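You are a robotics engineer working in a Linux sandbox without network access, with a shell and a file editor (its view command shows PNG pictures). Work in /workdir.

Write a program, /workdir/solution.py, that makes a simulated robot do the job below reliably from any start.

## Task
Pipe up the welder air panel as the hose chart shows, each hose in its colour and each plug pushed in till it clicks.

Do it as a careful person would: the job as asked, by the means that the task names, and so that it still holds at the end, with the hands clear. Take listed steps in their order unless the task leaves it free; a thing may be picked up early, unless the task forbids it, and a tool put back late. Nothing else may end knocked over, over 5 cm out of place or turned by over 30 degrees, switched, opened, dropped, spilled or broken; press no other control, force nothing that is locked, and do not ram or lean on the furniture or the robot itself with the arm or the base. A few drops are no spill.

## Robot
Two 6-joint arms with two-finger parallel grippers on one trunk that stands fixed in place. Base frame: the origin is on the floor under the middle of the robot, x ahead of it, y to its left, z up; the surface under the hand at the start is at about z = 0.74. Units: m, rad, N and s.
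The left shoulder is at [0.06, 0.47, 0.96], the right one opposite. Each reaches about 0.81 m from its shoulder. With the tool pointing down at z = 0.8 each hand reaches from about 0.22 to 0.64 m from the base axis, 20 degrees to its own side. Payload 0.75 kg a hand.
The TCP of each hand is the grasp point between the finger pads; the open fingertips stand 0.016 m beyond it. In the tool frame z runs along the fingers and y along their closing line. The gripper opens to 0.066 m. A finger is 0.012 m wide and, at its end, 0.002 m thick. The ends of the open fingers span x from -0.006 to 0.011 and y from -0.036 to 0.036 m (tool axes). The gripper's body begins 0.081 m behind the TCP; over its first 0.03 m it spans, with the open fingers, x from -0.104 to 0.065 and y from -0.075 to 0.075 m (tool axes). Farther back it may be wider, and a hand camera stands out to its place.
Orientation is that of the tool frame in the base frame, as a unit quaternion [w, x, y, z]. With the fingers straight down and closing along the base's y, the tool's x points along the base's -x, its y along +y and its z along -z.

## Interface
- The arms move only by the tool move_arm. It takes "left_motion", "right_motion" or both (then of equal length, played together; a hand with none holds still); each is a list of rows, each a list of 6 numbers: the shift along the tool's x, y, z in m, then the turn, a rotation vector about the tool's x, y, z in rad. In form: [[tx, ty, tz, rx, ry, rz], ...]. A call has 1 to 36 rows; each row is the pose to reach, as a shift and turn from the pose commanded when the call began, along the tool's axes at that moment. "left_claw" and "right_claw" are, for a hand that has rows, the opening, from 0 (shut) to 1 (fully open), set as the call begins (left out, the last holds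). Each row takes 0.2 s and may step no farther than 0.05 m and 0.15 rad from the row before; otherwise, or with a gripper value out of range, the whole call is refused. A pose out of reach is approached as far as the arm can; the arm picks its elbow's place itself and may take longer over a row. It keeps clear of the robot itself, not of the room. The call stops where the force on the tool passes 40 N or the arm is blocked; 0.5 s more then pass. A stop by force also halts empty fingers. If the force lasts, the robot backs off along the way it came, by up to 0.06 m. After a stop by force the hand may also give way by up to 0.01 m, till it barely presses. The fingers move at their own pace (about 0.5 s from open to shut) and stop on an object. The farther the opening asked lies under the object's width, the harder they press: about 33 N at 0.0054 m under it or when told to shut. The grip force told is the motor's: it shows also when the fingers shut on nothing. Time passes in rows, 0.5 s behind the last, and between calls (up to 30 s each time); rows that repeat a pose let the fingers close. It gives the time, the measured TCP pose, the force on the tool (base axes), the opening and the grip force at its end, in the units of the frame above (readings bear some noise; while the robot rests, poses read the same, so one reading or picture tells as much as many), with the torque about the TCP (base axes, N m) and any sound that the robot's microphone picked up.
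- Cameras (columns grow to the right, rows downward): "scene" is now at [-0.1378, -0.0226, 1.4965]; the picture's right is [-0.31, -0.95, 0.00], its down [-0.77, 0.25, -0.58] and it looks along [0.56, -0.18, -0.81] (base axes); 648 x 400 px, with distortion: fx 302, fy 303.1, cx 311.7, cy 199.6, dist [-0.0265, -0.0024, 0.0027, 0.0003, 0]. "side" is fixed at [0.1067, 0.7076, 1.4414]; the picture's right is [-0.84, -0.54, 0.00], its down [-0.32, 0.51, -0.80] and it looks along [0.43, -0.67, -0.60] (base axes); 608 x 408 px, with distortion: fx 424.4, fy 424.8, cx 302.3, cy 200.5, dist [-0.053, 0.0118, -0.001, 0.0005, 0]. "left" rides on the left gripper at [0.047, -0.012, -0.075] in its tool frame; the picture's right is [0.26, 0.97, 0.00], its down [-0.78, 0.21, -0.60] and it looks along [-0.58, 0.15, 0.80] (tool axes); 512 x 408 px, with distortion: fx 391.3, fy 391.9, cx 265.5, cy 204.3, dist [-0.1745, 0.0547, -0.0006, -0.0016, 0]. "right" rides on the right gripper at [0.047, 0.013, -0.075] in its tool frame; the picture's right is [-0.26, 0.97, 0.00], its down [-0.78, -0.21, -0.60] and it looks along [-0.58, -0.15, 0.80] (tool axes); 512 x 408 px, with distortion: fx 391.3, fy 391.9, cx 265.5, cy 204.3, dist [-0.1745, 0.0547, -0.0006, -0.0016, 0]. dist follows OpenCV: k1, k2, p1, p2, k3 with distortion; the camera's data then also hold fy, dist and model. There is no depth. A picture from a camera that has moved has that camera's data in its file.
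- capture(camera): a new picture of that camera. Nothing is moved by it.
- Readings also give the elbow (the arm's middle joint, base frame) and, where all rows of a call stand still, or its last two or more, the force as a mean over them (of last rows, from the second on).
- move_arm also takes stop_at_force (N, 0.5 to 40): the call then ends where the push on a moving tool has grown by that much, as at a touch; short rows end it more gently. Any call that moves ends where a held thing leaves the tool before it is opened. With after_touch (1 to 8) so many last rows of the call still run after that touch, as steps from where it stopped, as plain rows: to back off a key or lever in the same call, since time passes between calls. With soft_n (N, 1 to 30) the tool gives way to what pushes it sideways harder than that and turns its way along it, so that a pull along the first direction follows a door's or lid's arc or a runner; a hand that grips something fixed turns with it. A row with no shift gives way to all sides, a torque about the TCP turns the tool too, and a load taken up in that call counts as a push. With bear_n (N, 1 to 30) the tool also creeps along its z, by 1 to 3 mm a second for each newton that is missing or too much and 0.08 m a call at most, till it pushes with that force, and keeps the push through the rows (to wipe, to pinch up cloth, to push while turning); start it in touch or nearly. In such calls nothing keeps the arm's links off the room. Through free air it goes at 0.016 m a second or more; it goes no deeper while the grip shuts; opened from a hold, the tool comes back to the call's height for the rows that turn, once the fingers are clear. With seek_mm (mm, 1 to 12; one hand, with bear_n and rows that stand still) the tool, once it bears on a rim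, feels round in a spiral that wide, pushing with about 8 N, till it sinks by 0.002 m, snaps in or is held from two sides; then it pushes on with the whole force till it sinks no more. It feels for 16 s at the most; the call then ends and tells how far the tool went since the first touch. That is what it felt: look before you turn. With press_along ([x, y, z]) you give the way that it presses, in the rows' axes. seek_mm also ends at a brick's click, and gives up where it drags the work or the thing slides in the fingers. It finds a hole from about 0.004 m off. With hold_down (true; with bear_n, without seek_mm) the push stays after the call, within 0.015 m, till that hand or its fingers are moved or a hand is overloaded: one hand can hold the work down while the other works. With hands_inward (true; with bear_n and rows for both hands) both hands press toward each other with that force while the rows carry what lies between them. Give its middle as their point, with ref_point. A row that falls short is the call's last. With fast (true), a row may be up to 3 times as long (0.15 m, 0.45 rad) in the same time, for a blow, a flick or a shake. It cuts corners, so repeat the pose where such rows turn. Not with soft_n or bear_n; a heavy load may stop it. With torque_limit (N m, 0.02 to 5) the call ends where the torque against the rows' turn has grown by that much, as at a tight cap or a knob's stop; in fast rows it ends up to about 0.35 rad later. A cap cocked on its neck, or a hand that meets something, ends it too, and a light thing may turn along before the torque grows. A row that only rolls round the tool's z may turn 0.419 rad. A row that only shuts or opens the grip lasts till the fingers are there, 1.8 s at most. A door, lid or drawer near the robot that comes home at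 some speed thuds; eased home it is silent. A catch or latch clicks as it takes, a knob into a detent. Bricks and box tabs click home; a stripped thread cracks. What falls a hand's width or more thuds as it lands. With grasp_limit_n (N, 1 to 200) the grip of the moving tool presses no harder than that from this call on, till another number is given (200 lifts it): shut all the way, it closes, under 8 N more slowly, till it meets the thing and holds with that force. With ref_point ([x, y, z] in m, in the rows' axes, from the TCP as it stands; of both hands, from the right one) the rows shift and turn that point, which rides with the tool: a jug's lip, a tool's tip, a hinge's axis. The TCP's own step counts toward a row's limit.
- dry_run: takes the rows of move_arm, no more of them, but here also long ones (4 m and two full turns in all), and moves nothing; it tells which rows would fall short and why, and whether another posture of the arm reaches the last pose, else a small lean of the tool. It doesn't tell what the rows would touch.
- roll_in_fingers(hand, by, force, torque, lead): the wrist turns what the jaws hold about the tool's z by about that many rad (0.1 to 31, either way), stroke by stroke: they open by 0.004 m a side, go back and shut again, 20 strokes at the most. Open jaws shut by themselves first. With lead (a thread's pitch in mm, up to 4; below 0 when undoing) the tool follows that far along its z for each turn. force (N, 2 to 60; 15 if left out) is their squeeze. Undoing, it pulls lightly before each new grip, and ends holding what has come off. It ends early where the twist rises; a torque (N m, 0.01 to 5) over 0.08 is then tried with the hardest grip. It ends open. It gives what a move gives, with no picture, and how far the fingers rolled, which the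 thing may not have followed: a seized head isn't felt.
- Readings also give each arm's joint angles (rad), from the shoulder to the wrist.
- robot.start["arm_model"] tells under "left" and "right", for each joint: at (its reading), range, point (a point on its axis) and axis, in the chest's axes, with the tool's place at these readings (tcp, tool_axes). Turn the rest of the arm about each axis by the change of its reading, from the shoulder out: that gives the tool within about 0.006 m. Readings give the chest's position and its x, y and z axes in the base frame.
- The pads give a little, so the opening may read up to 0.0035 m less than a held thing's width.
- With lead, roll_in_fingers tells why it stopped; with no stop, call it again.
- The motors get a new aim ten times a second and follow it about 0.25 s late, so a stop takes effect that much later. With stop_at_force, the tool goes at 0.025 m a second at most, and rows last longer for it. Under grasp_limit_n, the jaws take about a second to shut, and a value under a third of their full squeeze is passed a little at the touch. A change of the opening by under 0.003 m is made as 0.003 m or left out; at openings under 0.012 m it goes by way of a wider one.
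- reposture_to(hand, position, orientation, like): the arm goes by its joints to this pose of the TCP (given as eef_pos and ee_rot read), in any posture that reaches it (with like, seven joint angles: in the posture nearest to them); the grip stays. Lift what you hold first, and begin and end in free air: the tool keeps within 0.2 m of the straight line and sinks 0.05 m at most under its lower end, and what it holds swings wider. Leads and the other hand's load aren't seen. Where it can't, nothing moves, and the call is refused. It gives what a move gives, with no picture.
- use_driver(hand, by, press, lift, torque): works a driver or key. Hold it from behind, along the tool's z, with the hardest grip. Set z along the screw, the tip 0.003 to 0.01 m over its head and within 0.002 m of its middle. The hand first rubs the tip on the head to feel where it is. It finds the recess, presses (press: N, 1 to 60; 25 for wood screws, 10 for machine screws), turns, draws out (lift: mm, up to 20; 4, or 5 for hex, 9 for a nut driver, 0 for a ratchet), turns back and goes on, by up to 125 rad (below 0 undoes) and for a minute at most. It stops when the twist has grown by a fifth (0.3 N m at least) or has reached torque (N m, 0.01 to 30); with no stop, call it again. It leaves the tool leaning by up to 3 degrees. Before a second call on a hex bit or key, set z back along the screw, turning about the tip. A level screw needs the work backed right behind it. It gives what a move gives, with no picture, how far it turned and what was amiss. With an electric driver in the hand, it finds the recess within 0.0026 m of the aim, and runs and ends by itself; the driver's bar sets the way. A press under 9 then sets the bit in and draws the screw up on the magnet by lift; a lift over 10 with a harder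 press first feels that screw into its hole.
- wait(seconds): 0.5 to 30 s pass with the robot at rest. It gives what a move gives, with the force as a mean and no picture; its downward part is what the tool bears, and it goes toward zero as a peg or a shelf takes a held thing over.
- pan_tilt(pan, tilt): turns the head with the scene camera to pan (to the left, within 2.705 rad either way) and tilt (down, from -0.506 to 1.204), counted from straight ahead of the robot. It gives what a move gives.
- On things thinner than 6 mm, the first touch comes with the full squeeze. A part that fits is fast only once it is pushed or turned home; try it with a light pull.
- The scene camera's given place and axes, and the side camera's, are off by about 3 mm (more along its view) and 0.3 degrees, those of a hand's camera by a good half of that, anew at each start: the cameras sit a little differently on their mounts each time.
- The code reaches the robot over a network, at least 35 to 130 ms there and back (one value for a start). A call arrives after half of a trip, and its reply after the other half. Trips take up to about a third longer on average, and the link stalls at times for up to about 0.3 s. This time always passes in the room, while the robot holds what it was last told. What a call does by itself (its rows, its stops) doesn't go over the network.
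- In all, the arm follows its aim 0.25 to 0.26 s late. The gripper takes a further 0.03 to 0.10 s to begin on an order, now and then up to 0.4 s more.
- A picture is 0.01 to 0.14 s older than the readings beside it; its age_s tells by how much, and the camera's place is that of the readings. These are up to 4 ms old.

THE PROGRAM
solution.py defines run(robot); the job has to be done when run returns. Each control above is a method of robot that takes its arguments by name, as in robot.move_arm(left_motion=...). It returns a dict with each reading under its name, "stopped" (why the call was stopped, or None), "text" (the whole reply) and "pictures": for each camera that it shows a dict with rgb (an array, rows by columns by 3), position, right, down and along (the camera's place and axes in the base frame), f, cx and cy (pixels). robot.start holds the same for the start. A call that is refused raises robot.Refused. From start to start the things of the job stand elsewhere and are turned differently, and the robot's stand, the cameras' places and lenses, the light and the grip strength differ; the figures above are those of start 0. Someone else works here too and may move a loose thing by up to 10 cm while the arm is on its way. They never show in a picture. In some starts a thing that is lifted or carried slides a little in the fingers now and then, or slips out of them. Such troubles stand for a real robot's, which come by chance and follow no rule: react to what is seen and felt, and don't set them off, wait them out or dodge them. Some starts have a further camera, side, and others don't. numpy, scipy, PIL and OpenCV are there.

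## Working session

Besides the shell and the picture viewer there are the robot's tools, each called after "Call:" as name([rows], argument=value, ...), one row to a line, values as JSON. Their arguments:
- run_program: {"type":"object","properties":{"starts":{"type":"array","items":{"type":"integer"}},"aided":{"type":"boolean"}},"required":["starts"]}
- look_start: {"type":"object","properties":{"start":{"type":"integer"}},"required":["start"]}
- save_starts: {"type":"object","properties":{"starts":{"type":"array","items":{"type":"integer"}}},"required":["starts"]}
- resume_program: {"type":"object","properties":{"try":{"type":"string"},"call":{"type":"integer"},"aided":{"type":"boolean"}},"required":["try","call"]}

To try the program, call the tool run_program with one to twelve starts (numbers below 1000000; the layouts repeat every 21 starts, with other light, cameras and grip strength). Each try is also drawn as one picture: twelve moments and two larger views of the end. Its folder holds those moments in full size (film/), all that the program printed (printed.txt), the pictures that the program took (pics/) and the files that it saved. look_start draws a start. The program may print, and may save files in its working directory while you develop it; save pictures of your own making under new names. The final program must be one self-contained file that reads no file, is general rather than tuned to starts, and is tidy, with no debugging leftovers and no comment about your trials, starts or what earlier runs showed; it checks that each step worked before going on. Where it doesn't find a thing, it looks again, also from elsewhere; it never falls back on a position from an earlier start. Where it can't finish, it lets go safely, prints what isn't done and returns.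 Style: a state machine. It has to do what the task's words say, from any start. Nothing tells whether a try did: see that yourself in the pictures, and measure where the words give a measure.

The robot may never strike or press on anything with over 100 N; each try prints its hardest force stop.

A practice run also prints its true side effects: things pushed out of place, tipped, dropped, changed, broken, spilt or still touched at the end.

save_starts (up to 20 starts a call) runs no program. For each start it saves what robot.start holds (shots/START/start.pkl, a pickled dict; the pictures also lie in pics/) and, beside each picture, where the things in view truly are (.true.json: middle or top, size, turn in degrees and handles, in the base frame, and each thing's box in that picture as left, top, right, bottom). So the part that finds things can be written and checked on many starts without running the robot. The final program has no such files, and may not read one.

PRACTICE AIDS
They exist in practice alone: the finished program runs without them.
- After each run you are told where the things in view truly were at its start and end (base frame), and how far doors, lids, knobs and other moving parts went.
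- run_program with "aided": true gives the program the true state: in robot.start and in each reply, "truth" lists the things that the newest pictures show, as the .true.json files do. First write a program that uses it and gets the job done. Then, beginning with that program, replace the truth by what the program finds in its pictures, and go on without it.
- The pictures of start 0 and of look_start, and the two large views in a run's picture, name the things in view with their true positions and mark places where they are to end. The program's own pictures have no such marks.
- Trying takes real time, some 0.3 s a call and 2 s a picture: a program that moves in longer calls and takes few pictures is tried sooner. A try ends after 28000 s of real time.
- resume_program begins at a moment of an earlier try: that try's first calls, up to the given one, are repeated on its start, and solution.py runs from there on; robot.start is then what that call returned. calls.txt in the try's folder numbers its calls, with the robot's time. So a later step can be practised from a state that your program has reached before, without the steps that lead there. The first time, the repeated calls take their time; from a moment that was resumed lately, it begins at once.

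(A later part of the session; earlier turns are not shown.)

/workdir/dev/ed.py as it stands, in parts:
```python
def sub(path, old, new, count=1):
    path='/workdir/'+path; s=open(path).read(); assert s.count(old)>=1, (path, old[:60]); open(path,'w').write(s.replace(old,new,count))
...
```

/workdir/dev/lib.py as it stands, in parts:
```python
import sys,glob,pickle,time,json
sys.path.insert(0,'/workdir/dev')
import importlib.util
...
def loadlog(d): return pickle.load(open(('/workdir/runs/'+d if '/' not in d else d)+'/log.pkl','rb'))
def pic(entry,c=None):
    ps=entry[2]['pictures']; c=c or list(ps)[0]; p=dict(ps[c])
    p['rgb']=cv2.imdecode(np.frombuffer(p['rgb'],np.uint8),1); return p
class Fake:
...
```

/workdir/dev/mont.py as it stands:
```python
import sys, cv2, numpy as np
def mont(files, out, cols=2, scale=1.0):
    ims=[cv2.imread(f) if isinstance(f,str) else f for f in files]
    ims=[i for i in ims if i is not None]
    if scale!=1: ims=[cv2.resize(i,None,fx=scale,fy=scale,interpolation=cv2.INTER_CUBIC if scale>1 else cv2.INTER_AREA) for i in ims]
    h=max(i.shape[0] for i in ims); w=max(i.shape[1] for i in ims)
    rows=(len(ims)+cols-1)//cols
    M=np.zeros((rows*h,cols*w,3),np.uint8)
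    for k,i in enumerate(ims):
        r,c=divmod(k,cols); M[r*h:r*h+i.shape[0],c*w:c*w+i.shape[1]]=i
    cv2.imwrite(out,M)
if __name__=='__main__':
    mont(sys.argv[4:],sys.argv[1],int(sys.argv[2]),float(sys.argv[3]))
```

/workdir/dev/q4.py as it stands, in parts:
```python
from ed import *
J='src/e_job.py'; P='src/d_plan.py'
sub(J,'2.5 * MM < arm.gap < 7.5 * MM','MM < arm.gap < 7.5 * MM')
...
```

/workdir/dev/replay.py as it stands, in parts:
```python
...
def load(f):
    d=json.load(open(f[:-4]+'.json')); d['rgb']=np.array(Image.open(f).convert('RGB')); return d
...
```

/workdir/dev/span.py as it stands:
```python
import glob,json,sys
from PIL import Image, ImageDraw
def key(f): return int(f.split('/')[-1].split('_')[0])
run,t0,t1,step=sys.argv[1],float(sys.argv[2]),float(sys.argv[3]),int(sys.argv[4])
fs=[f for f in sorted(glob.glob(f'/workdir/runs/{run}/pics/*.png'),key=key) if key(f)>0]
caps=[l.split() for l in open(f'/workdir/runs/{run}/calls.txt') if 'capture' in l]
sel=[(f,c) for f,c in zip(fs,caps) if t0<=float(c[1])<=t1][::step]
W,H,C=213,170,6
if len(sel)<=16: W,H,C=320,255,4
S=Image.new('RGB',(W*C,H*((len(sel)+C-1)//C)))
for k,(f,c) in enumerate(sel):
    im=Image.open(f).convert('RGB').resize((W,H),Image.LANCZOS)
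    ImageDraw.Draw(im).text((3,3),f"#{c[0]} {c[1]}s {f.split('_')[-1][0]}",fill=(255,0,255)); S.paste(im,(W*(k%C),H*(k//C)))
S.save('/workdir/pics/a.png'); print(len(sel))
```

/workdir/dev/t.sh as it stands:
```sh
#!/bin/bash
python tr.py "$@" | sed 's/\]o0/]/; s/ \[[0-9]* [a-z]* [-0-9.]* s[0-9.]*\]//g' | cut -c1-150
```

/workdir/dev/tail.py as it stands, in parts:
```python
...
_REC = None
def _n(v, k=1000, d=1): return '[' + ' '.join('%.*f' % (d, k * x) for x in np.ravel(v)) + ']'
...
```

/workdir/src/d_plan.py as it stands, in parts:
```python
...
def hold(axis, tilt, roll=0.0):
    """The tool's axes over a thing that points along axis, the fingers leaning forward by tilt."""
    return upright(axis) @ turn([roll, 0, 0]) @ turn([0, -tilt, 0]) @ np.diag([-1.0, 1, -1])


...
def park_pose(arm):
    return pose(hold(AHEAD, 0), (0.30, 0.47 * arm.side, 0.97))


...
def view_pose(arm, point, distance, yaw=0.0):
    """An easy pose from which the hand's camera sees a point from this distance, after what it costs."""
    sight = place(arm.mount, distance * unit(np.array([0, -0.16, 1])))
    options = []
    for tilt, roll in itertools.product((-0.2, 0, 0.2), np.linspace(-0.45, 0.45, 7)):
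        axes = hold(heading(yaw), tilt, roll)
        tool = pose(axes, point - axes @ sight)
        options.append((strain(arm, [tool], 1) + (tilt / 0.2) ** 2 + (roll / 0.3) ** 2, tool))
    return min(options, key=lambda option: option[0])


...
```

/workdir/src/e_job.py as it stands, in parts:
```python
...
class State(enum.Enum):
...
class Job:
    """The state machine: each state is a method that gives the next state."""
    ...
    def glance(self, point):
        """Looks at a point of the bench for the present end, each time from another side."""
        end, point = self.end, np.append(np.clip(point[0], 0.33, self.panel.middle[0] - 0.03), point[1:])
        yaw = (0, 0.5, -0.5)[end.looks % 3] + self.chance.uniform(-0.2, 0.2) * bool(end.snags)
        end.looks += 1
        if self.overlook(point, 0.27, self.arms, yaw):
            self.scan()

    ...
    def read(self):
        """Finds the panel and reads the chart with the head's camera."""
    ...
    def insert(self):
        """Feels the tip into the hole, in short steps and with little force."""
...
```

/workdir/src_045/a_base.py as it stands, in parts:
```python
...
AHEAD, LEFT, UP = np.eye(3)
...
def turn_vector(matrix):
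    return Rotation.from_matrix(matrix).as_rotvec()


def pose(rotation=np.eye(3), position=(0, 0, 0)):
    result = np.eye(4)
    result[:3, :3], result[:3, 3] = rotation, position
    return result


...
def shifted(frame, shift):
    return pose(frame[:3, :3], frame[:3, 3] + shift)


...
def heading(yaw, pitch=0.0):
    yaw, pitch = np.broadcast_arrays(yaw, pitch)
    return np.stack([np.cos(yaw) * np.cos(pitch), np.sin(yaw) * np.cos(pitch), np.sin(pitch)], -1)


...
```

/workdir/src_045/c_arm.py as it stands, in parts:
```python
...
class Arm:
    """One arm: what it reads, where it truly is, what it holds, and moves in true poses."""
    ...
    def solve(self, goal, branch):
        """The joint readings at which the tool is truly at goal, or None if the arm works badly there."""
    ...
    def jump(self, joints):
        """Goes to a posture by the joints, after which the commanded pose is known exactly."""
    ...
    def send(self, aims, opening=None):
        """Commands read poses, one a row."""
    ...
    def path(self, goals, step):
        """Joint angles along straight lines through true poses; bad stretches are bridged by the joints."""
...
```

```bash
cd /workdir/dev; cat > /tmp/e.py <<'E'
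import sys; sys.path.insert(0,'/workdir/dev')
from ed import *
P='src/d_plan.py'; J='src/e_job.py'
sub(P,'''itertools.product((-0.2, 0, 0.2), np.linspace(-0.45, 0.45, 7)):''','''itertools.product((-0.6, -0.4, -0.2, 0, 0.2), np.linspace(-0.45, 0.45, 7)):''')
E
python /tmp/e.py; cat > near1.py <<'E'
from lib import *
start=pickle.load(open('/workdir/shots/192/start.pkl','rb'))
arm=Arm(Fake(start),'right'); print(arm.chain.low,arm.chain.high)
for yaw in (0,0.5,-0.5):
    print('yaw',yaw)
    for x in (0.22,0.25,0.28,0.33):
        s=''
        for y in (0.1,0,-0.1,-0.2,-0.3,-0.4,-0.5,-0.6):
            c,t=view_pose(arm,np.array([x,y,0.747]),0.27,yaw); j=arm.solve(t,1)
            s+=' | %5.1f x%.2f z%.2f b%.1f'%(c,t[0,3],t[2,3],j[4] if j is not None else 9)
        print(x,s)
E
python near1.py; grep -h "meet the robot" ../runs/0[34]*/trace.txt | wc -l; grep -l "meet the robot" ../runs/0[34]*/trace.txt
```

```text
[-3.0543 -1.8151  0.0349 -3.0543 -1.8326 -3.0543] [3.0543 1.2217 3.1067 3.0543 2.1991 3.0543]
yaw 0
0.22  |  11.1 x0.22 z0.92 b1.3 |   9.4 x0.25 z0.92 b1.6 |   9.0 x0.25 z0.92 b1.6 |   9.0 x0.25 z0.92 b1.6 |   9.0 x0.25 z0.92 b1.5 |   9.0 x0.25 z0.92 b1.6 |   9.0 x0.25 z0.92 b1.6 |   9.0 x0.25 z0.92 b1.5
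0.25  |   6.0 x0.25 z0.92 b1.4 |   4.2 x0.25 z0.93 b1.4 |   4.0 x0.25 z0.93 b1.5 |   4.0 x0.25 z0.93 b1.4 |   4.0 x0.25 z0.93 b1.4 |   4.0 x0.25 z0.93 b1.4 |   4.0 x0.25 z0.93 b1.4 |   4.0 x0.25 z0.93 b1.4
0.28  |   2.1 x0.24 z0.92 b1.2 |   1.2 x0.24 z0.92 b1.3 |   1.0 x0.24 z0.92 b1.3 |   1.0 x0.24 z0.92 b1.2 |   1.0 x0.24 z0.92 b1.2 |   1.0 x0.24 z0.92 b1.2 |   1.0 x0.24 z0.92 b1.3 |   1.0 x0.24 z0.92 b1.2
0.33  |   1.0 x0.26 z0.91 b1.1 |   0.1 x0.26 z0.91 b1.4 |   0.0 x0.26 z0.91 b1.2 |   0.0 x0.26 z0.91 b1.1 |   0.0 x0.26 z0.91 b1.0 |   0.0 x0.26 z0.91 b1.0 |   0.0 x0.26 z0.91 b1.1 |   0.0 x0.26 z0.91 b1.0
yaw 0.5
0.22  |   8.5 x0.25 z0.92 b1.6 |   5.5 x0.23 z0.92 b1.5 |   5.5 x0.23 z0.92 b1.4 |   5.5 x0.23 z0.92 b1.4 |   5.5 x0.23 z0.92 b1.4 |   5.5 x0.23 z0.92 b1.5 |   5.5 x0.23 z0.92 b1.5 |   5.5 x0.23 z0.92 b1.5
0.25  |   3.2 x0.24 z0.91 b1.3 |   2.8 x0.23 z0.92 b1.3 |   2.8 x0.23 z0.92 b1.2 |   2.8 x0.23 z0.92 b1.2 |   2.8 x0.23 z0.92 b1.3 |   2.8 x0.23 z0.92 b1.3 |   2.8 x0.23 z0.92 b1.4 |   2.8 x0.23 z0.92 b1.4
0.28  |   2.0 x0.23 z0.91 b1.1 |   1.2 x0.25 z0.92 b1.4 |   1.1 x0.24 z0.92 b1.4 |   1.1 x0.24 z0.92 b1.3 |   1.1 x0.24 z0.92 b1.3 |   1.1 x0.24 z0.92 b1.3 |   1.1 x0.24 z0.92 b1.2 |   1.1 x0.24 z0.92 b1.2
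0.33  |   1.0 x0.28 z0.91 b1.2 |   0.0 x0.26 z0.91 b1.3 |   0.0 x0.26 z0.91 b1.1 |   0.0 x0.26 z0.91 b1.0 |   0.0 x0.26 z0.91 b1.0 |   0.0 x0.26 z0.91 b1.0 |   0.0 x0.26 z0.91 b1.0 |   0.0 x0.26 z0.91 b1.0
yaw -0.5
0.22  |   9.8 x0.24 z0.92 b1.3 |   6.2 x0.23 z0.93 b1.4 |   4.3 x0.24 z0.92 b1.4 |   4.3 x0.24 z0.92 b1.4 |   4.3 x0.24 z0.92 b1.3 |   4.3 x0.24 z0.92 b1.4 |   4.3 x0.24 z0.92 b1.4 |   4.3 x0.24 z0.92 b1.4
0.25  |   6.1 x0.23 z0.92 b1.0 |   3.7 x0.22 z0.92 b1.4 |   1.4 x0.24 z0.92 b1.4 |   1.4 x0.24 z0.92 b1.3 |   1.4 x0.24 z0.92 b1.3 |   1.4 x0.24 z0.92 b1.3 |   1.4 x0.24 z0.92 b1.3 |   1.4 x0.24 z0.92 b1.3
0.28  |   3.2 x0.23 z0.92 b1.1 |   1.2 x0.24 z0.92 b1.1 |   0.4 x0.24 z0.91 b1.5 |   0.4 x0.24 z0.91 b1.3 |   0.4 x0.24 z0.91 b1.2 |   0.4 x0.24 z0.91 b1.1 |   0.4 x0.24 z0.91 b1.1 |   0.4 x0.24 z0.91 b1.1
0.33  |   2.3 x0.24 z0.90 b0.8 |   0.2 x0.26 z0.91 b1.2 |   0.0 x0.27 z0.91 b1.3 |   0.0 x0.27 z0.91 b1.1 |   0.0 x0.27 z0.91 b1.0 |   0.0 x0.27 z0.91 b1.0 |   0.0 x0.27 z0.91 b1.0 |   0.0 x0.27 z0.91 b1.0
11
../runs/031_start142/trace.txt
../runs/045_start201/trace.txt
../runs/045_start205/trace.txt
```

```bash
cd /workdir/dev; cat > /tmp/e.py <<'E'
import sys; sys.path.insert(0,'/workdir/dev')
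from ed import *
sub('src/e_job.py','''np.clip(point[0], 0.33, self''','''np.clip(point[0], 0.25, self''')
E
python /tmp/e.py; python mkres.py 045_start201 693 "put(15,-127,-415,-12); put(12,-157,-556,-57); put(13,-213,-218,65); put(14,-169,-244,78); j.end=E[14]; E[14].relays=E[13].relays=3; E[14].stirred=E[13].stirred=True; return State.SEARCH"; cd ..; ./build.sh 32 dev/xr.py
```

```text
(no output)
```

Call:
resume_program(try="045_start201", call=693)

```text
start 201: the program ran to its end; ended at 1644 s after 360 calls; force stops 15, the hardest at 51 N; side effects: none; picture: runs/046_start201/film.png
truly, at the start (base frame, m): blue air hose middle [0.259, 0.105, 0.745]; blue hose plug middle [0.359, 0.162, 0.748], turned -74.0 degrees; blue hose plug middle [0.374, 0.099, 0.748], turned -81.0 degrees; red air hose middle [0.359, 0.263, 0.744]; red hose plug middle [0.47, 0.289, 0.748], turned -89.0 degrees; red hose plug middle [0.471, 0.241, 0.748], turned -89.0 degrees; yellow air hose middle [0.386, 0.097, 0.744]; yellow hose plug middle [0.498, 0.081, 0.748], turned -111.0 degrees; yellow hose plug middle [0.481, 0.036, 0.748], turned -111.0 degrees; black air hose middle [0.296, -0.185, 0.744]; black hose plug middle [0.39, -0.122, 0.748], turned -68.0 degrees; black hose plug middle [0.408, -0.166, 0.748], turned -68.0 degrees; green air hose middle [0.375, -0.085, 0.744]; green hose plug middle [0.481, -0.078, 0.748], turned -88.0 degrees; green hose plug middle [0.483, -0.126, 0.748], turned -89.0 degrees; yellow air hose middle [0.293, -0.345, 0.744]
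truly, at the end (base frame, m): blue air hose middle [0.442, 0.181, 0.781]; blue hose plug middle [0.539, 0.113, 0.79], turned -91.0 degrees; blue hose plug middle [0.538, 0.251, 0.79], turned -89.0 degrees; red air hose middle [0.43, 0.18, 0.769]; red hose plug middle [0.538, 0.209, 0.79], turned -90.0 degrees; red hose plug middle [0.538, 0.155, 0.79], turned -90.0 degrees; yellow air hose middle [0.446, -0.004, 0.789]; yellow hose plug middle [0.539, -0.078, 0.79], turned -92.0 degrees; yellow hose plug middle [0.539, 0.071, 0.79], turned -89.0 degrees; black air hose middle [0.43, -0.008, 0.771]; black hose plug middle [0.538, -0.037, 0.789], turned 90.0 degrees; black hose plug middle [0.539, 0.017, 0.79], turned 90.0 degrees; green air hose middle [0.434, -0.155, 0.771]; green hose plug middle [0.539, -0.121, 0.79], turned -90.0 degrees; green hose plug middle [0.539, -0.217, 0.79], turned -90.0 degrees; yellow air hose middle [0.441, -0.214, 0.776]
NOT seated 14 setbacks 49 clock 1644 real 779
```

```bash
cd /workdir/dev; ./t.sh 046_start201 | head -70; echo; grep -v "feel err\|look rings\|    move [lr] \|red \[" ../runs/046_start201/trace.txt | cut -c1-200 | head -60
```

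```text
blue13 t=1046 #11 r 0.50 k0.4 o32 c9.4 at [-345 -134 10]/117/-1 s0.90 leash 49 >[-140 -352 8] <#14   right hand out of reach, approached as far as the
 !t=1046 #11 grasp: the fingers were held up
 !t=1052 #11 recover: the hand did not arrive <#59   right hand out of reach, approached as far as the arm can: row 11 (row 11: the arm would meet the
blue14 t=1128 #60 r 0.00 c6.7 at [-313 -99 15]/89/-27 s0.93 leash 37 >[-140 -328 8] g1.9
blue13 t=1204 #100 r 0.50 k0.4 o32 c7.9 at [-349 -79 9]/123/2 s0.92 leash 55 >[-140 -352 8] <#104   right hand out of reach, approached as far as the 
 !t=1212 #100 relay: the hand did not arrive
 SET_DOWN blue13 t=1219 #109
 !t=1246 #123 plan: there is no room for the fingers x39
red15 t=1475 #208 r b-1 0.75 c4.9 at [-126 -414 7]/-12/0 s0.92 >[-71 -481 8]o1 g14.7 {-0.5,-0.5>15.2 f24/13!}
red12 t=1510 #239 r 0.55 c0.9 at [-150 -555 7]/-110/1 s0.99 g14.4 {0.6,-0.2>16.6 f58/14 STOP STOP STOP STOP}
red12 t=1551 #274 r 0.65 r-0.24 c1.3 at [-16 -213 50]/0/-2 s0.84 g14.4 <#282 stop r4> {?,?>13.9 f64/4 STOP STOP STOP}
red12 t=1573 #293 r 0.65 r-0.24 c1.3 at [-16 -213 50]/-0/-1 s0.83 g14.4 <#301 stop r4> {?,?>14.4 f64/6 STOP STOP STOP}
red12 t=1595 #312 r 0.45 c1.6 at [-16 -213 50]/0/-1 s0.80 RECALLED g14.4 {?,?>2.0 f14/-6} {-0.3,0.4>17.1 f45/15!}
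 INSPECT  t=1619 #337 [n

SEARCH blue14 t=1027 #0 
    #1 reposture_to  
    #3 capture scene 
      SPOTS ['[-321 -125]', '[-105 289]', '[-312 -218]']
       13 blue [-346 -134 7]/116/-2 s0.96  
      *14 blue [-336 -116 8]/142/3 s1.00  
CHOOSE  t=1032 #5 
FIND blue13 t=1032 #5 
      *13 blue [-346 -134 8]/116/1 s0.97  
       14 blue [-336 -117 8]/143/1 s0.99  
CHOOSE  t=1034 #7 
PLAN blue13 t=1034 #7 
PEER blue13 t=1034 #7 
      *13 blue [-347 -133 8]/117/-0 s0.98  
       14 blue [-336 -116 8]/143/-0 s0.97  
PLAN blue13 t=1039 #9 
APPROACH blue13 t=1039 #9 
      *13 blue [-345 -134 10]/117/-1 s0.90  
       14 blue [-336 -113 8]/145/2 s0.90  
GRASP blue13 t=1046 #11 r b1 tilt 0.50 roll 0.00 skew 0.4 open 32 cost 9.4 at [-345 -134 10]/117/-1 s0.90 leash 49 land [-140 -352 8]/-0/0 s0.00 over 0
    #14 move_arm  right hand out of reach, approached as far as the arm can: row 1 (row 1: the arm would meet the robot's body; short by 0.006 m and 0.0 rad)
    #15 move_arm  right hand out of reach, approached as far as the arm can: row 1 (row 1: the arm would meet the robot's body; short by 0.008 m and 0.0 rad)
    #16 move_arm  right hand out of reach, approached as far as the arm can: row 1 (row 1: the arm would meet the robot's body; short by 0.01 m and 0.0 rad)
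    #17 move_arm  right hand out of reach, approached as far as the arm can: row 1 (row 1: the arm would meet the robot's body; short by 0.012 m and 0.017 rad)
    #18 move_arm  right hand out of reach, approached as far as the arm can: row 1 (row 1: the arm would meet the robot's body; short by 0.014 m and 0.017 rad)
grasp, blue plug for port 14: the fingers were held up
RECOVER blue13 t=1052 #18 
    grip gap 35.8 force 0.1
recover, blue plug for port 14: the hand did not arrive
CHOOSE  t=1055 #20 
FIND blue14 t=1055 #20 
    #21 reposture_to  
      *14 blue [-313 -100 9]/88/-23 s0.98  
CHOOSE  t=1060 #23 
FIND blue13 t=1060 #23 
       14 blue [-313 -100 9]/88/-27 s1.00  
       14 blue [-313 -97 9]/89/-26 s0.98  
SEARCH blue13 t=1069 #29 
    #31 capture scene 
      SPOTS ['[-306 -113]', '[-105 289]', '[-330 -191]']
       14 blue [-313 -101 9]/88/-22 s0.96  
    #35 reposture_to  
       14 blue [-313 -101 11]/88/-32 s0.96  
       14 blue [-314 -99 9]/88/-25 s0.98  
       14 blue [-312 -101 9]/88/-28 s0.96  
      *13 blue [-355 -312 8]/-92/5 s0.56  
SEEK blue13 t=1114 #54 
CHOOSE  t=1117 #56 
PLAN blue14 t=1117 #56 
PEER blue14 t=1117 #56 
      *14 blue [-313 -97 8]/89/-26 s0.98  
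PLAN blue14 t=1123 #58 
APPROACH blue14 t=1123 #58 
    #59 move_arm  right hand out of reach, approached as far as the arm can: row 11 (row 11: the arm would meet the robot's body; short by 0.008 m and 0.0 rad)
      *14 blue [-313 -99 15]/89/-27 s0.93  
GRASP blue14 t=1128 #60 r b1 tilt 0.00 roll 0.00 skew 0.0 open 27 cost 6.7 at [-313 -99 15]/89/-27 s0.93 leash 37 land [-140 -328 8]/-0/0 s0.00 over 0
    grip gap 1.9 force 33.1
RELAY blue14 t=1134 #66 
    grip gap 24.0 force 0.2
FIND blue14 t=1148 #70 
```

View /workdir/runs/046_start201/film.png

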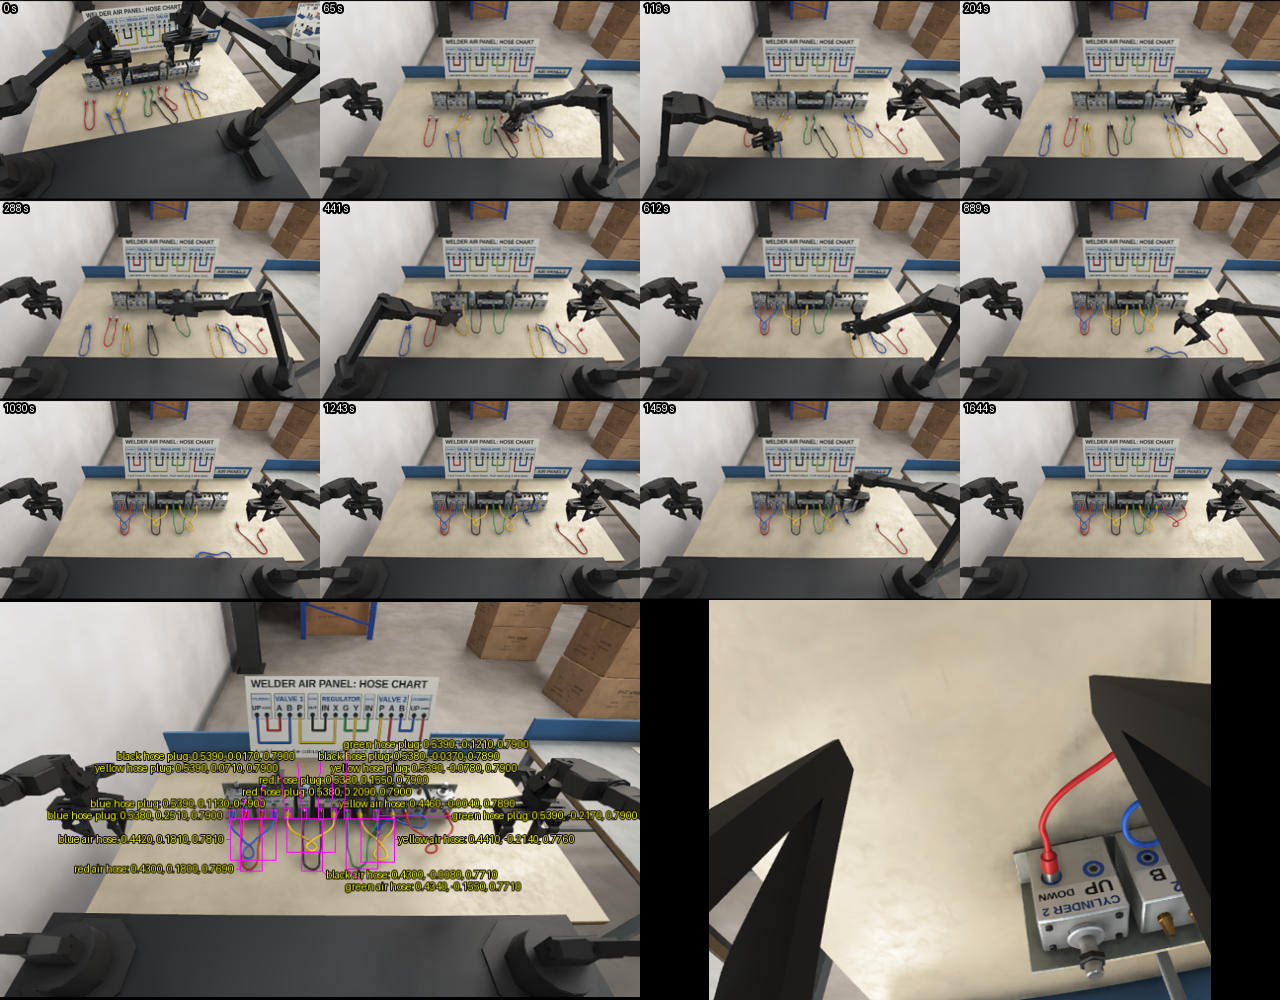

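```bash
cd /workdir; awk '/^GRASP blue13 t=1204/{p=1} p' runs/046_start201/trace.txt | grep -v "feel err\|red \[" | cut -c1-230 | head -90; python dev/span.py 046_start201 1195 1330 2
```

```text
GRASP blue13 t=1204 #100 r b1 tilt 0.50 roll 0.00 skew 0.4 open 32 cost 7.9 at [-349 -79 9]/123/2 s0.92 leash 55 land [-140 -352 8]/-0/0 s0.00 over 0
    move r [229 -248 773] err [0.7 -0.5 8.7] F [-4 -3 4] gap 31.7 q [0.57 0.27 2.47 1.04 0.59 -2.37]
    #104 move_arm  right hand out of reach, approached as far as the arm can: row 1 (row 1: the arm would meet the robot's body; short by 0.004 m and 0.0 rad)
    #105 move_arm  right hand out of reach, approached as far as the arm can: row 1 (row 1: the arm would meet the robot's body; short by 0.005 m and 0.0 rad)
    #106 move_arm  right hand out of reach, approached as far as the arm can: row 1 (row 1: the arm would meet the robot's body; short by 0.007 m and 0.0 rad)
    #107 move_arm  right hand out of reach, approached as far as the arm can: row 1 (row 1: the arm would meet the robot's body; short by 0.009 m and 0.0 rad)
    grip gap 4.8 force 33.1
RELAY blue13 t=1212 #108 
    move r [416 -510 1025] err [7.7 -11.2 29.6] F [10 -2 4] gap 4.5 q [-0.14 0.03 1.55 0.01 1.56 -0.11]
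relay, blue plug for port 14: the hand did not arrive
RECOVER blue13 t=1219 #109 
SET_DOWN blue13 t=1219 #109 
    move r [451 -297 762] err [11.7 -10.0 33.9] F [-4 -2 5] gap 4.5 q [0.16 0.53 1.84 0.71 0.83 -1.94]
    grip gap 23.7 force 0.2
    #112 reposture_to  
    move r [463 -323 880] err [-0.8 -1.3 -0.3] F [-1 0 -5] gap 23.7 q [0.12 0.35 1.80 0.60 1.02 -1.81]
    laid [-100 -129 13]/94/0 s0.00
CHOOSE  t=1229 #113 
FIND blue14 t=1229 #113 
    move r [246 -160 927] err [0.2 -1.0 -1.1] F [-6 -7 -1] gap 65.9 q [0.86 0.26 1.74 0.32 1.41 0.79]
  #115 look rings [] 
       13 blue [-100 -237 8]/-162/-0 s0.67  
    move r [231 -178 921] err [1.3 0.7 0.7] F [5 7 -1] gap 65.9 q [0.84 0.09 1.97 0.38 1.19 0.18]
  #117 look rings [] 
    move r [238 -171 918] err [-0.4 -0.8 -0.3] F [-6 -7 -2] gap 65.9 q [0.93 0.18 1.85 0.20 1.29 1.39]
  #119 look rings [] 
       13 blue [-101 -236 9]/-161/0 s0.94  
SEARCH blue14 t=1238 #119 
    move r [300 -470 970] err [-0.6 0.7 -2.1] F [0 0 -4] gap 65.9 q [0.00 -0.34 2.23 0.01 1.25 0.03]
    #121 capture scene 
      SPOTS ['[-45 -155]', '[-84 -233]', '[-105 289]']
    move r [428 -237 911] err [-1.8 -0.2 -1.2] F [-8 -5 -1] gap 65.9 q [0.56 0.34 1.61 0.02 1.19 0.58]
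  #123 look rings [12, 13] 
       13 blue [-102 -236 9]/-161/-0 s0.98  
      *14 blue [-64 -141 10]/123/-2 s0.72  
CHOOSE  t=1246 #123 
PLAN blue14 t=1246 #123 
plan, blue plug for port 15: there is no room for the fingers
RECOVER blue14 t=1246 #123 
CHOOSE  t=1246 #123 
FIND blue14 t=1246 #123 
    move r [431 -293 915] err [0.7 -0.5 -0.0] F [9 5 0] gap 65.9 q [0.44 0.26 1.71 0.01 1.15 -0.01]
  #125 look rings [12] 
       13 blue [-101 -236 8]/-161/1 s0.95  
      *14 blue [-68 -132 8]/137/-2 s0.75  
CHOOSE  t=1250 #125 
PLAN blue14 t=1250 #125 
plan, blue plug for port 15: there is no room for the fingers
RECOVER blue14 t=1250 #125 
CHOOSE  t=1250 #125 
FIND blue14 t=1250 #125 
    move r [457 -205 913] err [-1.5 0.0 -1.3] F [-10 -7 -2] gap 65.9 q [0.59 0.48 1.39 0.02 1.28 1.18]
  #127 look rings [12, 13] 
      *14 blue [-68 -142 17]/108/-3 s0.76  
CHOOSE  t=1256 #127 
PLAN blue14 t=1256 #127 
plan, blue plug for port 15: there is no room for the fingers
RECOVER blue14 t=1256 #127 
CHOOSE  t=1256 #127 
FIND blue14 t=1256 #127 
    move r [416 -270 922] err [0.9 -0.1 0.3] F [10 6 -1] gap 65.9 q [0.51 0.25 1.71 0.01 1.18 0.44]
  #129 look rings [12, 13] 
       13 blue [-102 -236 9]/-161/0 s0.94  
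      *14 blue [-64 -138 9]/131/1 s0.70  
CHOOSE  t=1260 #129 
PLAN blue14 t=1260 #129 
plan, blue plug for port 15: there is no room for the fingers
RECOVER blue14 t=1260 #129 
CHOOSE  t=1260 #129 
FIND blue14 t=1260 #129 
    move r [437 -293 912] err [-1.1 -0.4 -0.9] F [-9 -3 0] gap 65.9 q [0.44 0.28 1.70 0.02 1.15 -0.10]
  #131 look rings [12, 14] 
       13 blue [-101 -236 8]/-161/0 s1.02  
      *14 blue [-68 -133 8]/139/-2 s0.70  
CHOOSE  t=1266 #131 
PLAN blue14 t=1266 #131 
plan, blue plug for port 15: there is no room for the fingers
RECOVER blue14 t=1266 #131 
CHOOSE  t=1266 #131 
FIND blue14 t=1266 #131 
    move r [450 -213 913] err [-1.7 -0.8 -1.2] F [-10 -7 -2] gap 65.9 q [0.58 0.44 1.45 0.02 1.25 1.02]
  #133 look rings [12, 13, 14] 
       13 blue [-101 -236 8]/-161/1 s0.76  
      *14 blue [-67 -142 14]/112/-3 s0.74  
CHOOSE  t=1272 #133 
PLAN blue14 t=1272 #133 
plan, blue plug for port 15: there is no room for the fingers
RECOVER blue14 t=1272 #133 
CHOOSE  t=1272 #133 
FIND blue14 t=1272 #133 Traceback (most recent call last):
    fh = fp.fileno()
         ^^^^^^^^^
AttributeError: '_idat' object has no attribute 'fileno'

During handling of the above exception, another exception occurred:

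Traceback (most recent call last):
  File "/workdir/dev/span.py", line 14, in <module>
    S.save('/workdir/pics/a.png'); print(len(sel))
    ~~~~~~^^^^^^^^^^^^^^^^^^^^^^^
ValueError: cannot write empty image
```

```bash
cd /workdir/dev; cat > /tmp/m.py <<'E'
import sys; sys.path.insert(0,'/workdir/dev')
from lib import *
L=loadlog('046_start201')
ims=[]
for i in (100,123,125,127,129,143):
    if L[i][0]!='capture': continue
    im=np.ascontiguousarray(pic(L[i])['rgb'][...,::-1]); cv2.putText(im,'#%d'%i,(5,20),0,0.6,(255,0,255),2); ims.append(cv2.resize(im,(426,340)))
while len(ims)<6: ims.append(ims[0]*0)
cv2.imwrite('/workdir/pics/a.png',np.vstack([np.hstack(ims[:3]),np.hstack(ims[3:])]))
for i in range(101,113): print(i,L[i][0],[l for l in L[i][2]['text'].split('\n') if not l.startswith(('clock','left_','right_','chest','head','taken'))])
E
python /tmp/m.py | cut -c1-420; grep -h "^PLAN\|^GRASP" ../runs/046_start201/trace.txt | sed -n '8,60p' | cut -c1-14 | uniq -c; grep -h "blue \[" ../runs/046_start201/trace.txt | tail -32 | head -14
```

```text
101 move_arm ["right joints allow a turn about the tool's z of: [5.411, -0.698]", 'stops so far: 3, the hardest at 40 N']
102 move_arm ["right joints allow a turn about the tool's z of: [4.189, -0.524]", 'stops so far: 3, the hardest at 40 N']
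103 move_arm ["right joints allow a turn about the tool's z of: [3.316, -0.524]", 'stops so far: 3, the hardest at 40 N']
104 move_arm ["right hand out of reach, approached as far as the arm can: row 1 (row 1: the arm would meet the robot's body; short by 0.004 m and 0.0 rad)", "right joints allow a turn about the tool's z of: [3.316, -0.524]", 'stops so far: 3, the hardest at 40 N']
105 move_arm ["right hand out of reach, approached as far as the arm can: row 1 (row 1: the arm would meet the robot's body; short by 0.005 m and 0.0 rad)", "right joints allow a turn about the tool's z of: [3.316, -0.524]", 'stops so far: 3, the hardest at 40 N']
106 move_arm ["right hand out of reach, approached as far as the arm can: row 1 (row 1: the arm would meet the robot's body; short by 0.007 m and 0.0 rad)", "right joints allow a turn about the tool's z of: [3.316, -0.524]", 'stops so far: 3, the hardest at 40 N']
107 move_arm ["right hand out of reach, approached as far as the arm can: row 1 (row 1: the arm would meet the robot's body; short by 0.009 m and 0.0 rad)", "right joints allow a turn about the tool's z of: [3.316, -0.524]", 'stops so far: 3, the hardest at 40 N']
108 move_arm ["right joints allow a turn about the tool's z of: [3.316, -0.524]", 'stops so far: 3, the hardest at 40 N']
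109 move_arm ["right joints allow a turn about the tool's z of: [3.142, -2.967]", 'stops so far: 3, the hardest at 40 N']
110 move_arm ["right joints allow a turn about the tool's z of: [4.887, -1.047]", 'stops so far: 3, the hardest at 40 N']
111 move_arm ["right joints allow a turn about the tool's z of: [4.887, -1.047]", 'stops so far: 3, the hardest at 40 N']
112 reposture_to ['stops so far: 3, the hardest at 40 N']
      2 PLAN blue13 t=
      1 GRASP blue13 t
     14 PLAN blue14 t=
      8 PLAN blue13 t=
      1 PLAN blue14 t=
      2 PLAN blue13 t=
      1 PLAN blue14 t=
      2 PLAN blue13 t=
      2 PLAN blue14 t=
      1 PLAN blue13 t=
      1 PLAN blue14 t=
      2 PLAN blue13 t=
      1 PLAN blue14 t=
      1 PLAN blue13 t=
      2 PLAN blue14 t=
      5 PLAN blue13 t=
      1 PLAN red15 t=1
      1 GRASP red15 t=
      1 PLAN red12 t=1
      1 GRASP red12 t=
      1 PLAN red12 t=1
      1 GRASP red12 t=
      1 PLAN red12 t=1
       14 blue [-63 -124 8]/140/-1 s0.58  
      *13 blue [-102 -236 9]/-161/1 s0.96  
       14 blue [-66 -140 9]/102/-47 s0.91  
      *13 blue [-102 -236 9]/-161/0 s0.95  
       14 blue [-62 -135 8]/134/-0 s0.61  
      *13 blue [-102 -236 9]/-161/0 s0.95  
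       14 blue [-63 -127 8]/138/0 s0.60  
       13 blue [-102 -236 8]/-162/2 s0.82  
      *14 blue [-67 -141 8]/108/-32 s0.84  
      *13 blue [-102 -236 9]/-161/0 s0.99  
       14 blue [-65 -139 9]/113/-31 s0.81  
      *14 blue [-70 -129 10]/126/-17 s0.65  
      *13 blue [-102 -236 9]/-161/0 s0.98  
       14 blue [-62 -133 8]/136/-1 s0.65  
```

View /workdir/pics/a.png

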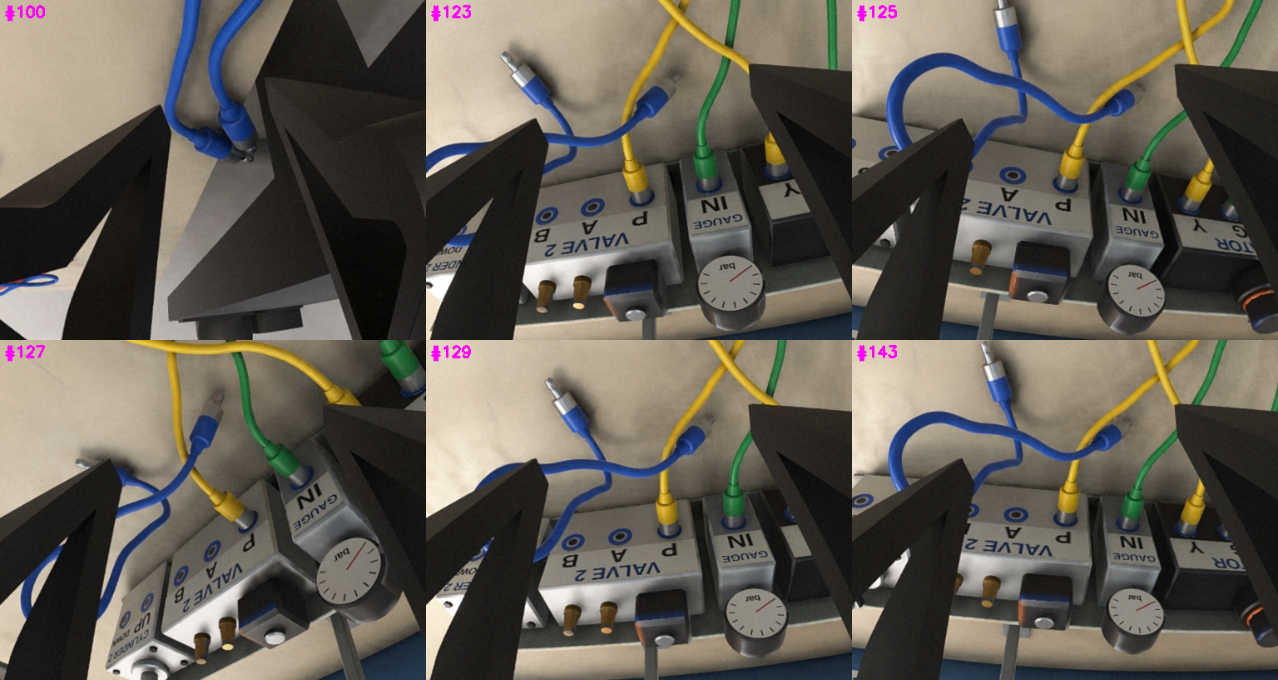

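```bash
cd /workdir/dev; cat > clip1.py <<'E'
from lib import *
import re,os
for f in sorted(glob.glob('/workdir/runs/0[2-4]*/trace.txt')):
    T=open(f).read()
    if 'out of reach, approached' not in T: continue
    run=f.split('/')[-2]
    try: L=loadlog(run)
    except Exception as e: print(run,'no log'); continue
    last=-9
    for i,(n,kw,r) in enumerate(L):
        m=[l for l in r['text'].split('\n') if 'out of reach' in l]
        if m and i-last>1:
            h='left' if 'left_motion' in kw else 'right'; w,x,y,z=r[h+'_ee_rot']; R=Rotation.from_quat([x,y,z,w]).as_matrix()
            print(run,i,'rows',len(kw.get(h+'_motion',[])),np.round(r[h+'_eef_pos'],3),'z',R[:,2].round(1),'x',R[:,0].round(1),m[0].split('can: ')[-1][:95])
        if m: last=i
E
python clip1.py | cut -c1-230
```

```text
020_start100 51 rows 18 [ 0.232 -0.117  0.789] z [ 0.3  0.1 -0.9] x [-0.9 -0.1 -0.3] row 17 (row 17: the arm would meet the robot's body; short by 0.003 m and 0.0 rad)
020_start96 no log
026_start121 51 rows 18 [ 0.232 -0.126  0.772] z [ 0.1  0.  -1. ] x [-1.  -0.1 -0.1] row 18 (row 18: the arm would meet the robot's body; short by 0.005 m and 0.0 rad)
027_start121 51 rows 18 [ 0.238 -0.126  0.772] z [ 0.1  0.  -1. ] x [-1.  -0.1 -0.1] row 18 (row 18: the arm would meet the robot's body; short by 0.005 m and 0.0 rad)
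031_start142 51 rows 18 [ 0.237 -0.129  0.772] z [ 0.1  0.  -1. ] x [-1.  -0.1 -0.1] row 18 (row 18: the arm would meet the robot's body; short by 0.007 m and 0.0 rad)
045_start201 616 rows 1 [ 0.232 -0.277  0.769] z [-0.2  0.4 -0.9] x [ 0.4 -0.8 -0.5] row 1 (row 1: the arm would meet the robot's body; short by 0.006 m and 0.0 rad)
045_start201 798 rows 1 [ 0.24  -0.293  0.765] z [ 0.  0. -1.] x [-0.3 -0.9 -0. ] row 1 (row 1: the arm would meet the robot's body; short by 0.005 m and 0.0 rad)
045_start205 51 rows 18 [ 0.233 -0.09   0.773] z [ 0.1  0.  -1. ] x [-1.  -0.1 -0.1] row 18 (row 18: the arm would meet the robot's body; short by 0.007 m and 0.0 rad)
046_start201 14 rows 1 [ 0.229 -0.293  0.768] z [-0.2  0.4 -0.9] x [ 0.4 -0.8 -0.5] row 1 (row 1: the arm would meet the robot's body; short by 0.006 m and 0.0 rad)
046_start201 59 rows 11 [ 0.232 -0.234  0.814] z [-0.  0. -1.] x [-0.3 -1.  -0. ] row 11 (row 11: the arm would meet the robot's body; short by 0.008 m and 0.0 rad)
046_start201 104 rows 1 [ 0.232 -0.242  0.764] z [-0.2  0.4 -0.9] x [ 0.4 -0.8 -0.5] row 1 (row 1: the arm would meet the robot's body; short by 0.004 m and 0.0 rad)
```

```bash
cd /workdir; grep -rh "out of reach, approached" runs/*/trace.txt runs/*/printed.txt 2>/dev/null | sed 's/.*as the arm can: //' | sed 's/[0-9]\+\.[0-9]\+/F/g; s/[0-9]\+/N/g' | cut -c1-220 | sort | uniq -c | sort -rn | head; sed -n 1,22p src/a_base.py; grep -n "def between" -A8 src/a_base.py
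cat > dev/xp.py <<'E'
def _read(j):
    _REC.job=j
    a=j.arms[1]; j.arm=a
    def show(tag,r): print(tag,[l for l in r['text'].split('\n') if 'reach' in l or 'commanded' in l],'aim',_n(a.aim[:3,3],d=0),'read',_n(a.read[:3,3],d=0))
    for b in j.arms: b.jump(b.solve(park_pose(b),1))
    def at(x,z,yaw=0,y=-0.2): return pose(hold(heading(yaw),0),(x,y,z))
    for x,zs in ((0.225,(0.85,0.83,0.81,0.79)),(0.2,(0.88,0.86,0.84,0.82,0.80))):
        a.jump(a.solve(at(x,0.92),1))
        show('multi',a.send([at(x,0.88)]+[at(x,z) for z in zs]))
        r=a.send([shifted(a.aim,0.04*UP),shifted(a.aim,0.08*UP)]); show('up',r)
    for yaw in (0,1.2,2.1,-1.2):
      for y in (-0.1,-0.3,-0.47):
        out=''
        q=a.solve(at(0.3,0.9,yaw,y),1)
        if q is None: continue
        a.jump(q)
        for x in (0.26,0.25,0.24,0.23,0.22,0.21):
            s=np.linalg.inv(a.aim)@at(x,0.757,yaw,y)
            t=j.robot._r.dry_run(right_motion=[np.append(s[:3,3],turn_vector(s[:3,:3])).tolist()])['text']
            out+=' %.2f:%s'%(x,'BODY' if 'body' in t else 'short' if 'short by' in t else 'ok')
        print('yaw',yaw,'y',y,out)
    return State.FINISH
Job.read=_read
E
./build.sh 32 dev/xp.py
```

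```text
     37 row N (row N: the arm would meet the robot's body; short by F m and F rad)
      6 row N (row N: the arm can't take that pose from this posture; short by F m and F rad)
      5 row N (row N: joint N at its end (N is at the shoulder); short by F m and F rad) | stopped in row N (left hand): the force on the tool passed its limit at N N (the readings are from after the stop); the commanded pose is
      2 row N (row N: joint N at its end (N is at the shoulder); short by F m and F rad)
      1 row N (row N: joint N, N at its end (N is at the shoulder); short by F m and F rad) | stopped in row N (left hand): the force on the tool passed its limit at N N (the readings are from after the stop); the commanded pose
      1 row N (row N: joint N, N at its end (N is at the shoulder); short by F m and F rad)
      1 row N (row N: joint N at its end (N is at the shoulder); short by F m and F rad) | stopped in row N (right hand): the force on the tool passed its limit at N N (the readings are from after the stop); the commanded pose i
"""Pipes up the welder air panel as its hose chart shows.

The head camera finds the panel and reads the chart. The hand cameras find the plugs, and the
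blue rings of the ports serve to calibrate each arm's joint readings while it works.
"""
import contextlib
import copy
import enum
import functools
import itertools
import typing

import cv2
import numpy as np
from scipy import ndimage
from scipy.linalg import block_diag
from scipy.optimize import linear_sum_assignment
from scipy.spatial.distance import cdist
from scipy.spatial.transform import Rotation

MM = 0.001
AHEAD, LEFT, UP = np.eye(3)
83:def between(first, second, share):
84-    spin = turn_vector(first[:3, :3].T @ second[:3, :3])
85-    return pose(first[:3, :3] @ turn(spin * share), first[:3, 3] + share * (second - first)[:3, 3])
86-
87-
88-def heading(yaw, pitch=0.0):
89-    yaw, pitch = np.broadcast_arrays(yaw, pitch)
90-    return np.stack([np.cos(yaw) * np.cos(pitch), np.sin(yaw) * np.cos(pitch), np.sin(pitch)], -1)
91-
```

Call:
run_program(starts=[201], aided=true)

```text
start 201: the program ran to its end; ended at 38 s after 92 calls; force stops 0; side effects: none; picture: runs/047_start201/film.png
truly, at the start (base frame, m): blue air hose middle [0.259, 0.105, 0.745]; blue hose plug middle [0.359, 0.162, 0.748], turned -74.0 degrees; blue hose plug middle [0.374, 0.099, 0.748], turned -81.0 degrees; red air hose middle [0.359, 0.263, 0.744]; red hose plug middle [0.47, 0.289, 0.748], turned -89.0 degrees; red hose plug middle [0.471, 0.241, 0.748], turned -89.0 degrees; yellow air hose middle [0.386, 0.097, 0.744]; yellow hose plug middle [0.498, 0.081, 0.748], turned -111.0 degrees; yellow hose plug middle [0.481, 0.036, 0.748], turned -111.0 degrees; black air hose middle [0.296, -0.185, 0.744]; black hose plug middle [0.39, -0.122, 0.748], turned -68.0 degrees; black hose plug middle [0.408, -0.166, 0.748], turned -68.0 degrees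; green air hose middle [0.375, -0.085, 0.744]; green hose plug middle [0.481, -0.078, 0.748], turned -88.0 degrees; green hose plug middle [0.483, -0.126, 0.748], turned -89.0 degrees; yellow air hose middle [0.293, -0.345, 0.744]
truly, at the end (base frame, m): blue air hose middle [0.259, 0.105, 0.745]; blue hose plug middle [0.359, 0.162, 0.748], turned -74.0 degrees; blue hose plug middle [0.374, 0.099, 0.748], turned -81.0 degrees; red air hose middle [0.359, 0.263, 0.744]; red hose plug middle [0.47, 0.289, 0.748], turned -89.0 degrees; red hose plug middle [0.471, 0.241, 0.748], turned -89.0 degrees; yellow air hose middle [0.386, 0.097, 0.744]; yellow hose plug middle [0.498, 0.081, 0.748], turned -111.0 degrees; yellow hose plug middle [0.481, 0.036, 0.748], turned -111.0 degrees; black air hose middle [0.296, -0.185, 0.744]; black hose plug middle [0.39, -0.122, 0.748], turned -68.0 degrees; black hose plug middle [0.408, -0.166, 0.748], turned -68.0 degrees; green air hose middle [0.375, -0.085, 0.744]; green hose plug middle [0.481, -0.078, 0.748], turned -88.0 degrees; green hose plug middle [0.483, -0.126, 0.748], turned -89.0 degrees; yellow air hose middle [0.293, -0.345, 0.744]
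ALL seated 0 setbacks 0 clock 37 real 26 ^^^^^^^^^^^
  File "solution.py", line 1885, in reach
    ahead = self.panel.local(self.arm.tool[:3, 3])[0]
            ^^^^^^^^^^
  File "solution.py", line 1750, in panel
    return self.calibration.panel
           ^^^^^^^^^^^^^^^^^^^^^^
AttributeError: 'NoneType' object has no attribute 'panel'
```

```bash
cd /workdir; cp solution_041.py solution.py; grep "^multi\|^up\|^yaw" runs/047_start201/trace.txt | cut -c1-330
```

```text
multi [] aim [225 -200 790] read [225 -200 791]
up [] aim [225 -200 870] read [221 -207 857]
multi [] aim [200 -200 800] read [199 -200 800]
up [] aim [200 -200 880] read [197 -206 867]
yaw 0 y -0.1  0.26:ok 0.25:ok 0.24:ok 0.23:BODY 0.22:BODY 0.21:BODY
yaw 0 y -0.3  0.26:ok 0.25:ok 0.24:ok 0.23:BODY 0.22:BODY 0.21:BODY
yaw 0 y -0.47  0.26:ok 0.25:ok 0.24:ok 0.23:BODY 0.22:BODY 0.21:BODY
yaw 1.2 y -0.1  0.26:ok 0.25:BODY 0.24:BODY 0.23:BODY 0.22:BODY 0.21:BODY
yaw 1.2 y -0.3  0.26:ok 0.25:BODY 0.24:BODY 0.23:BODY 0.22:BODY 0.21:BODY
yaw 1.2 y -0.47  0.26:ok 0.25:BODY 0.24:BODY 0.23:BODY 0.22:BODY 0.21:BODY
yaw 2.1 y -0.1  0.26:ok 0.25:BODY 0.24:BODY 0.23:BODY 0.22:BODY 0.21:BODY
yaw 2.1 y -0.3  0.26:ok 0.25:BODY 0.24:BODY 0.23:BODY 0.22:BODY 0.21:BODY
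yaw 2.1 y -0.47  0.26:ok 0.25:BODY 0.24:BODY 0.23:BODY 0.22:BODY 0.21:BODY
yaw -1.2 y -0.1  0.26:ok 0.25:BODY 0.24:BODY 0.23:BODY 0.22:BODY 0.21:BODY
yaw -1.2 y -0.3  0.26:ok 0.25:BODY 0.24:BODY 0.23:BODY 0.22:BODY 0.21:BODY
yaw -1.2 y -0.47  0.26:ok 0.25:BODY 0.24:BODY 0.23:BODY 0.22:BODY 0.21:BODY
```

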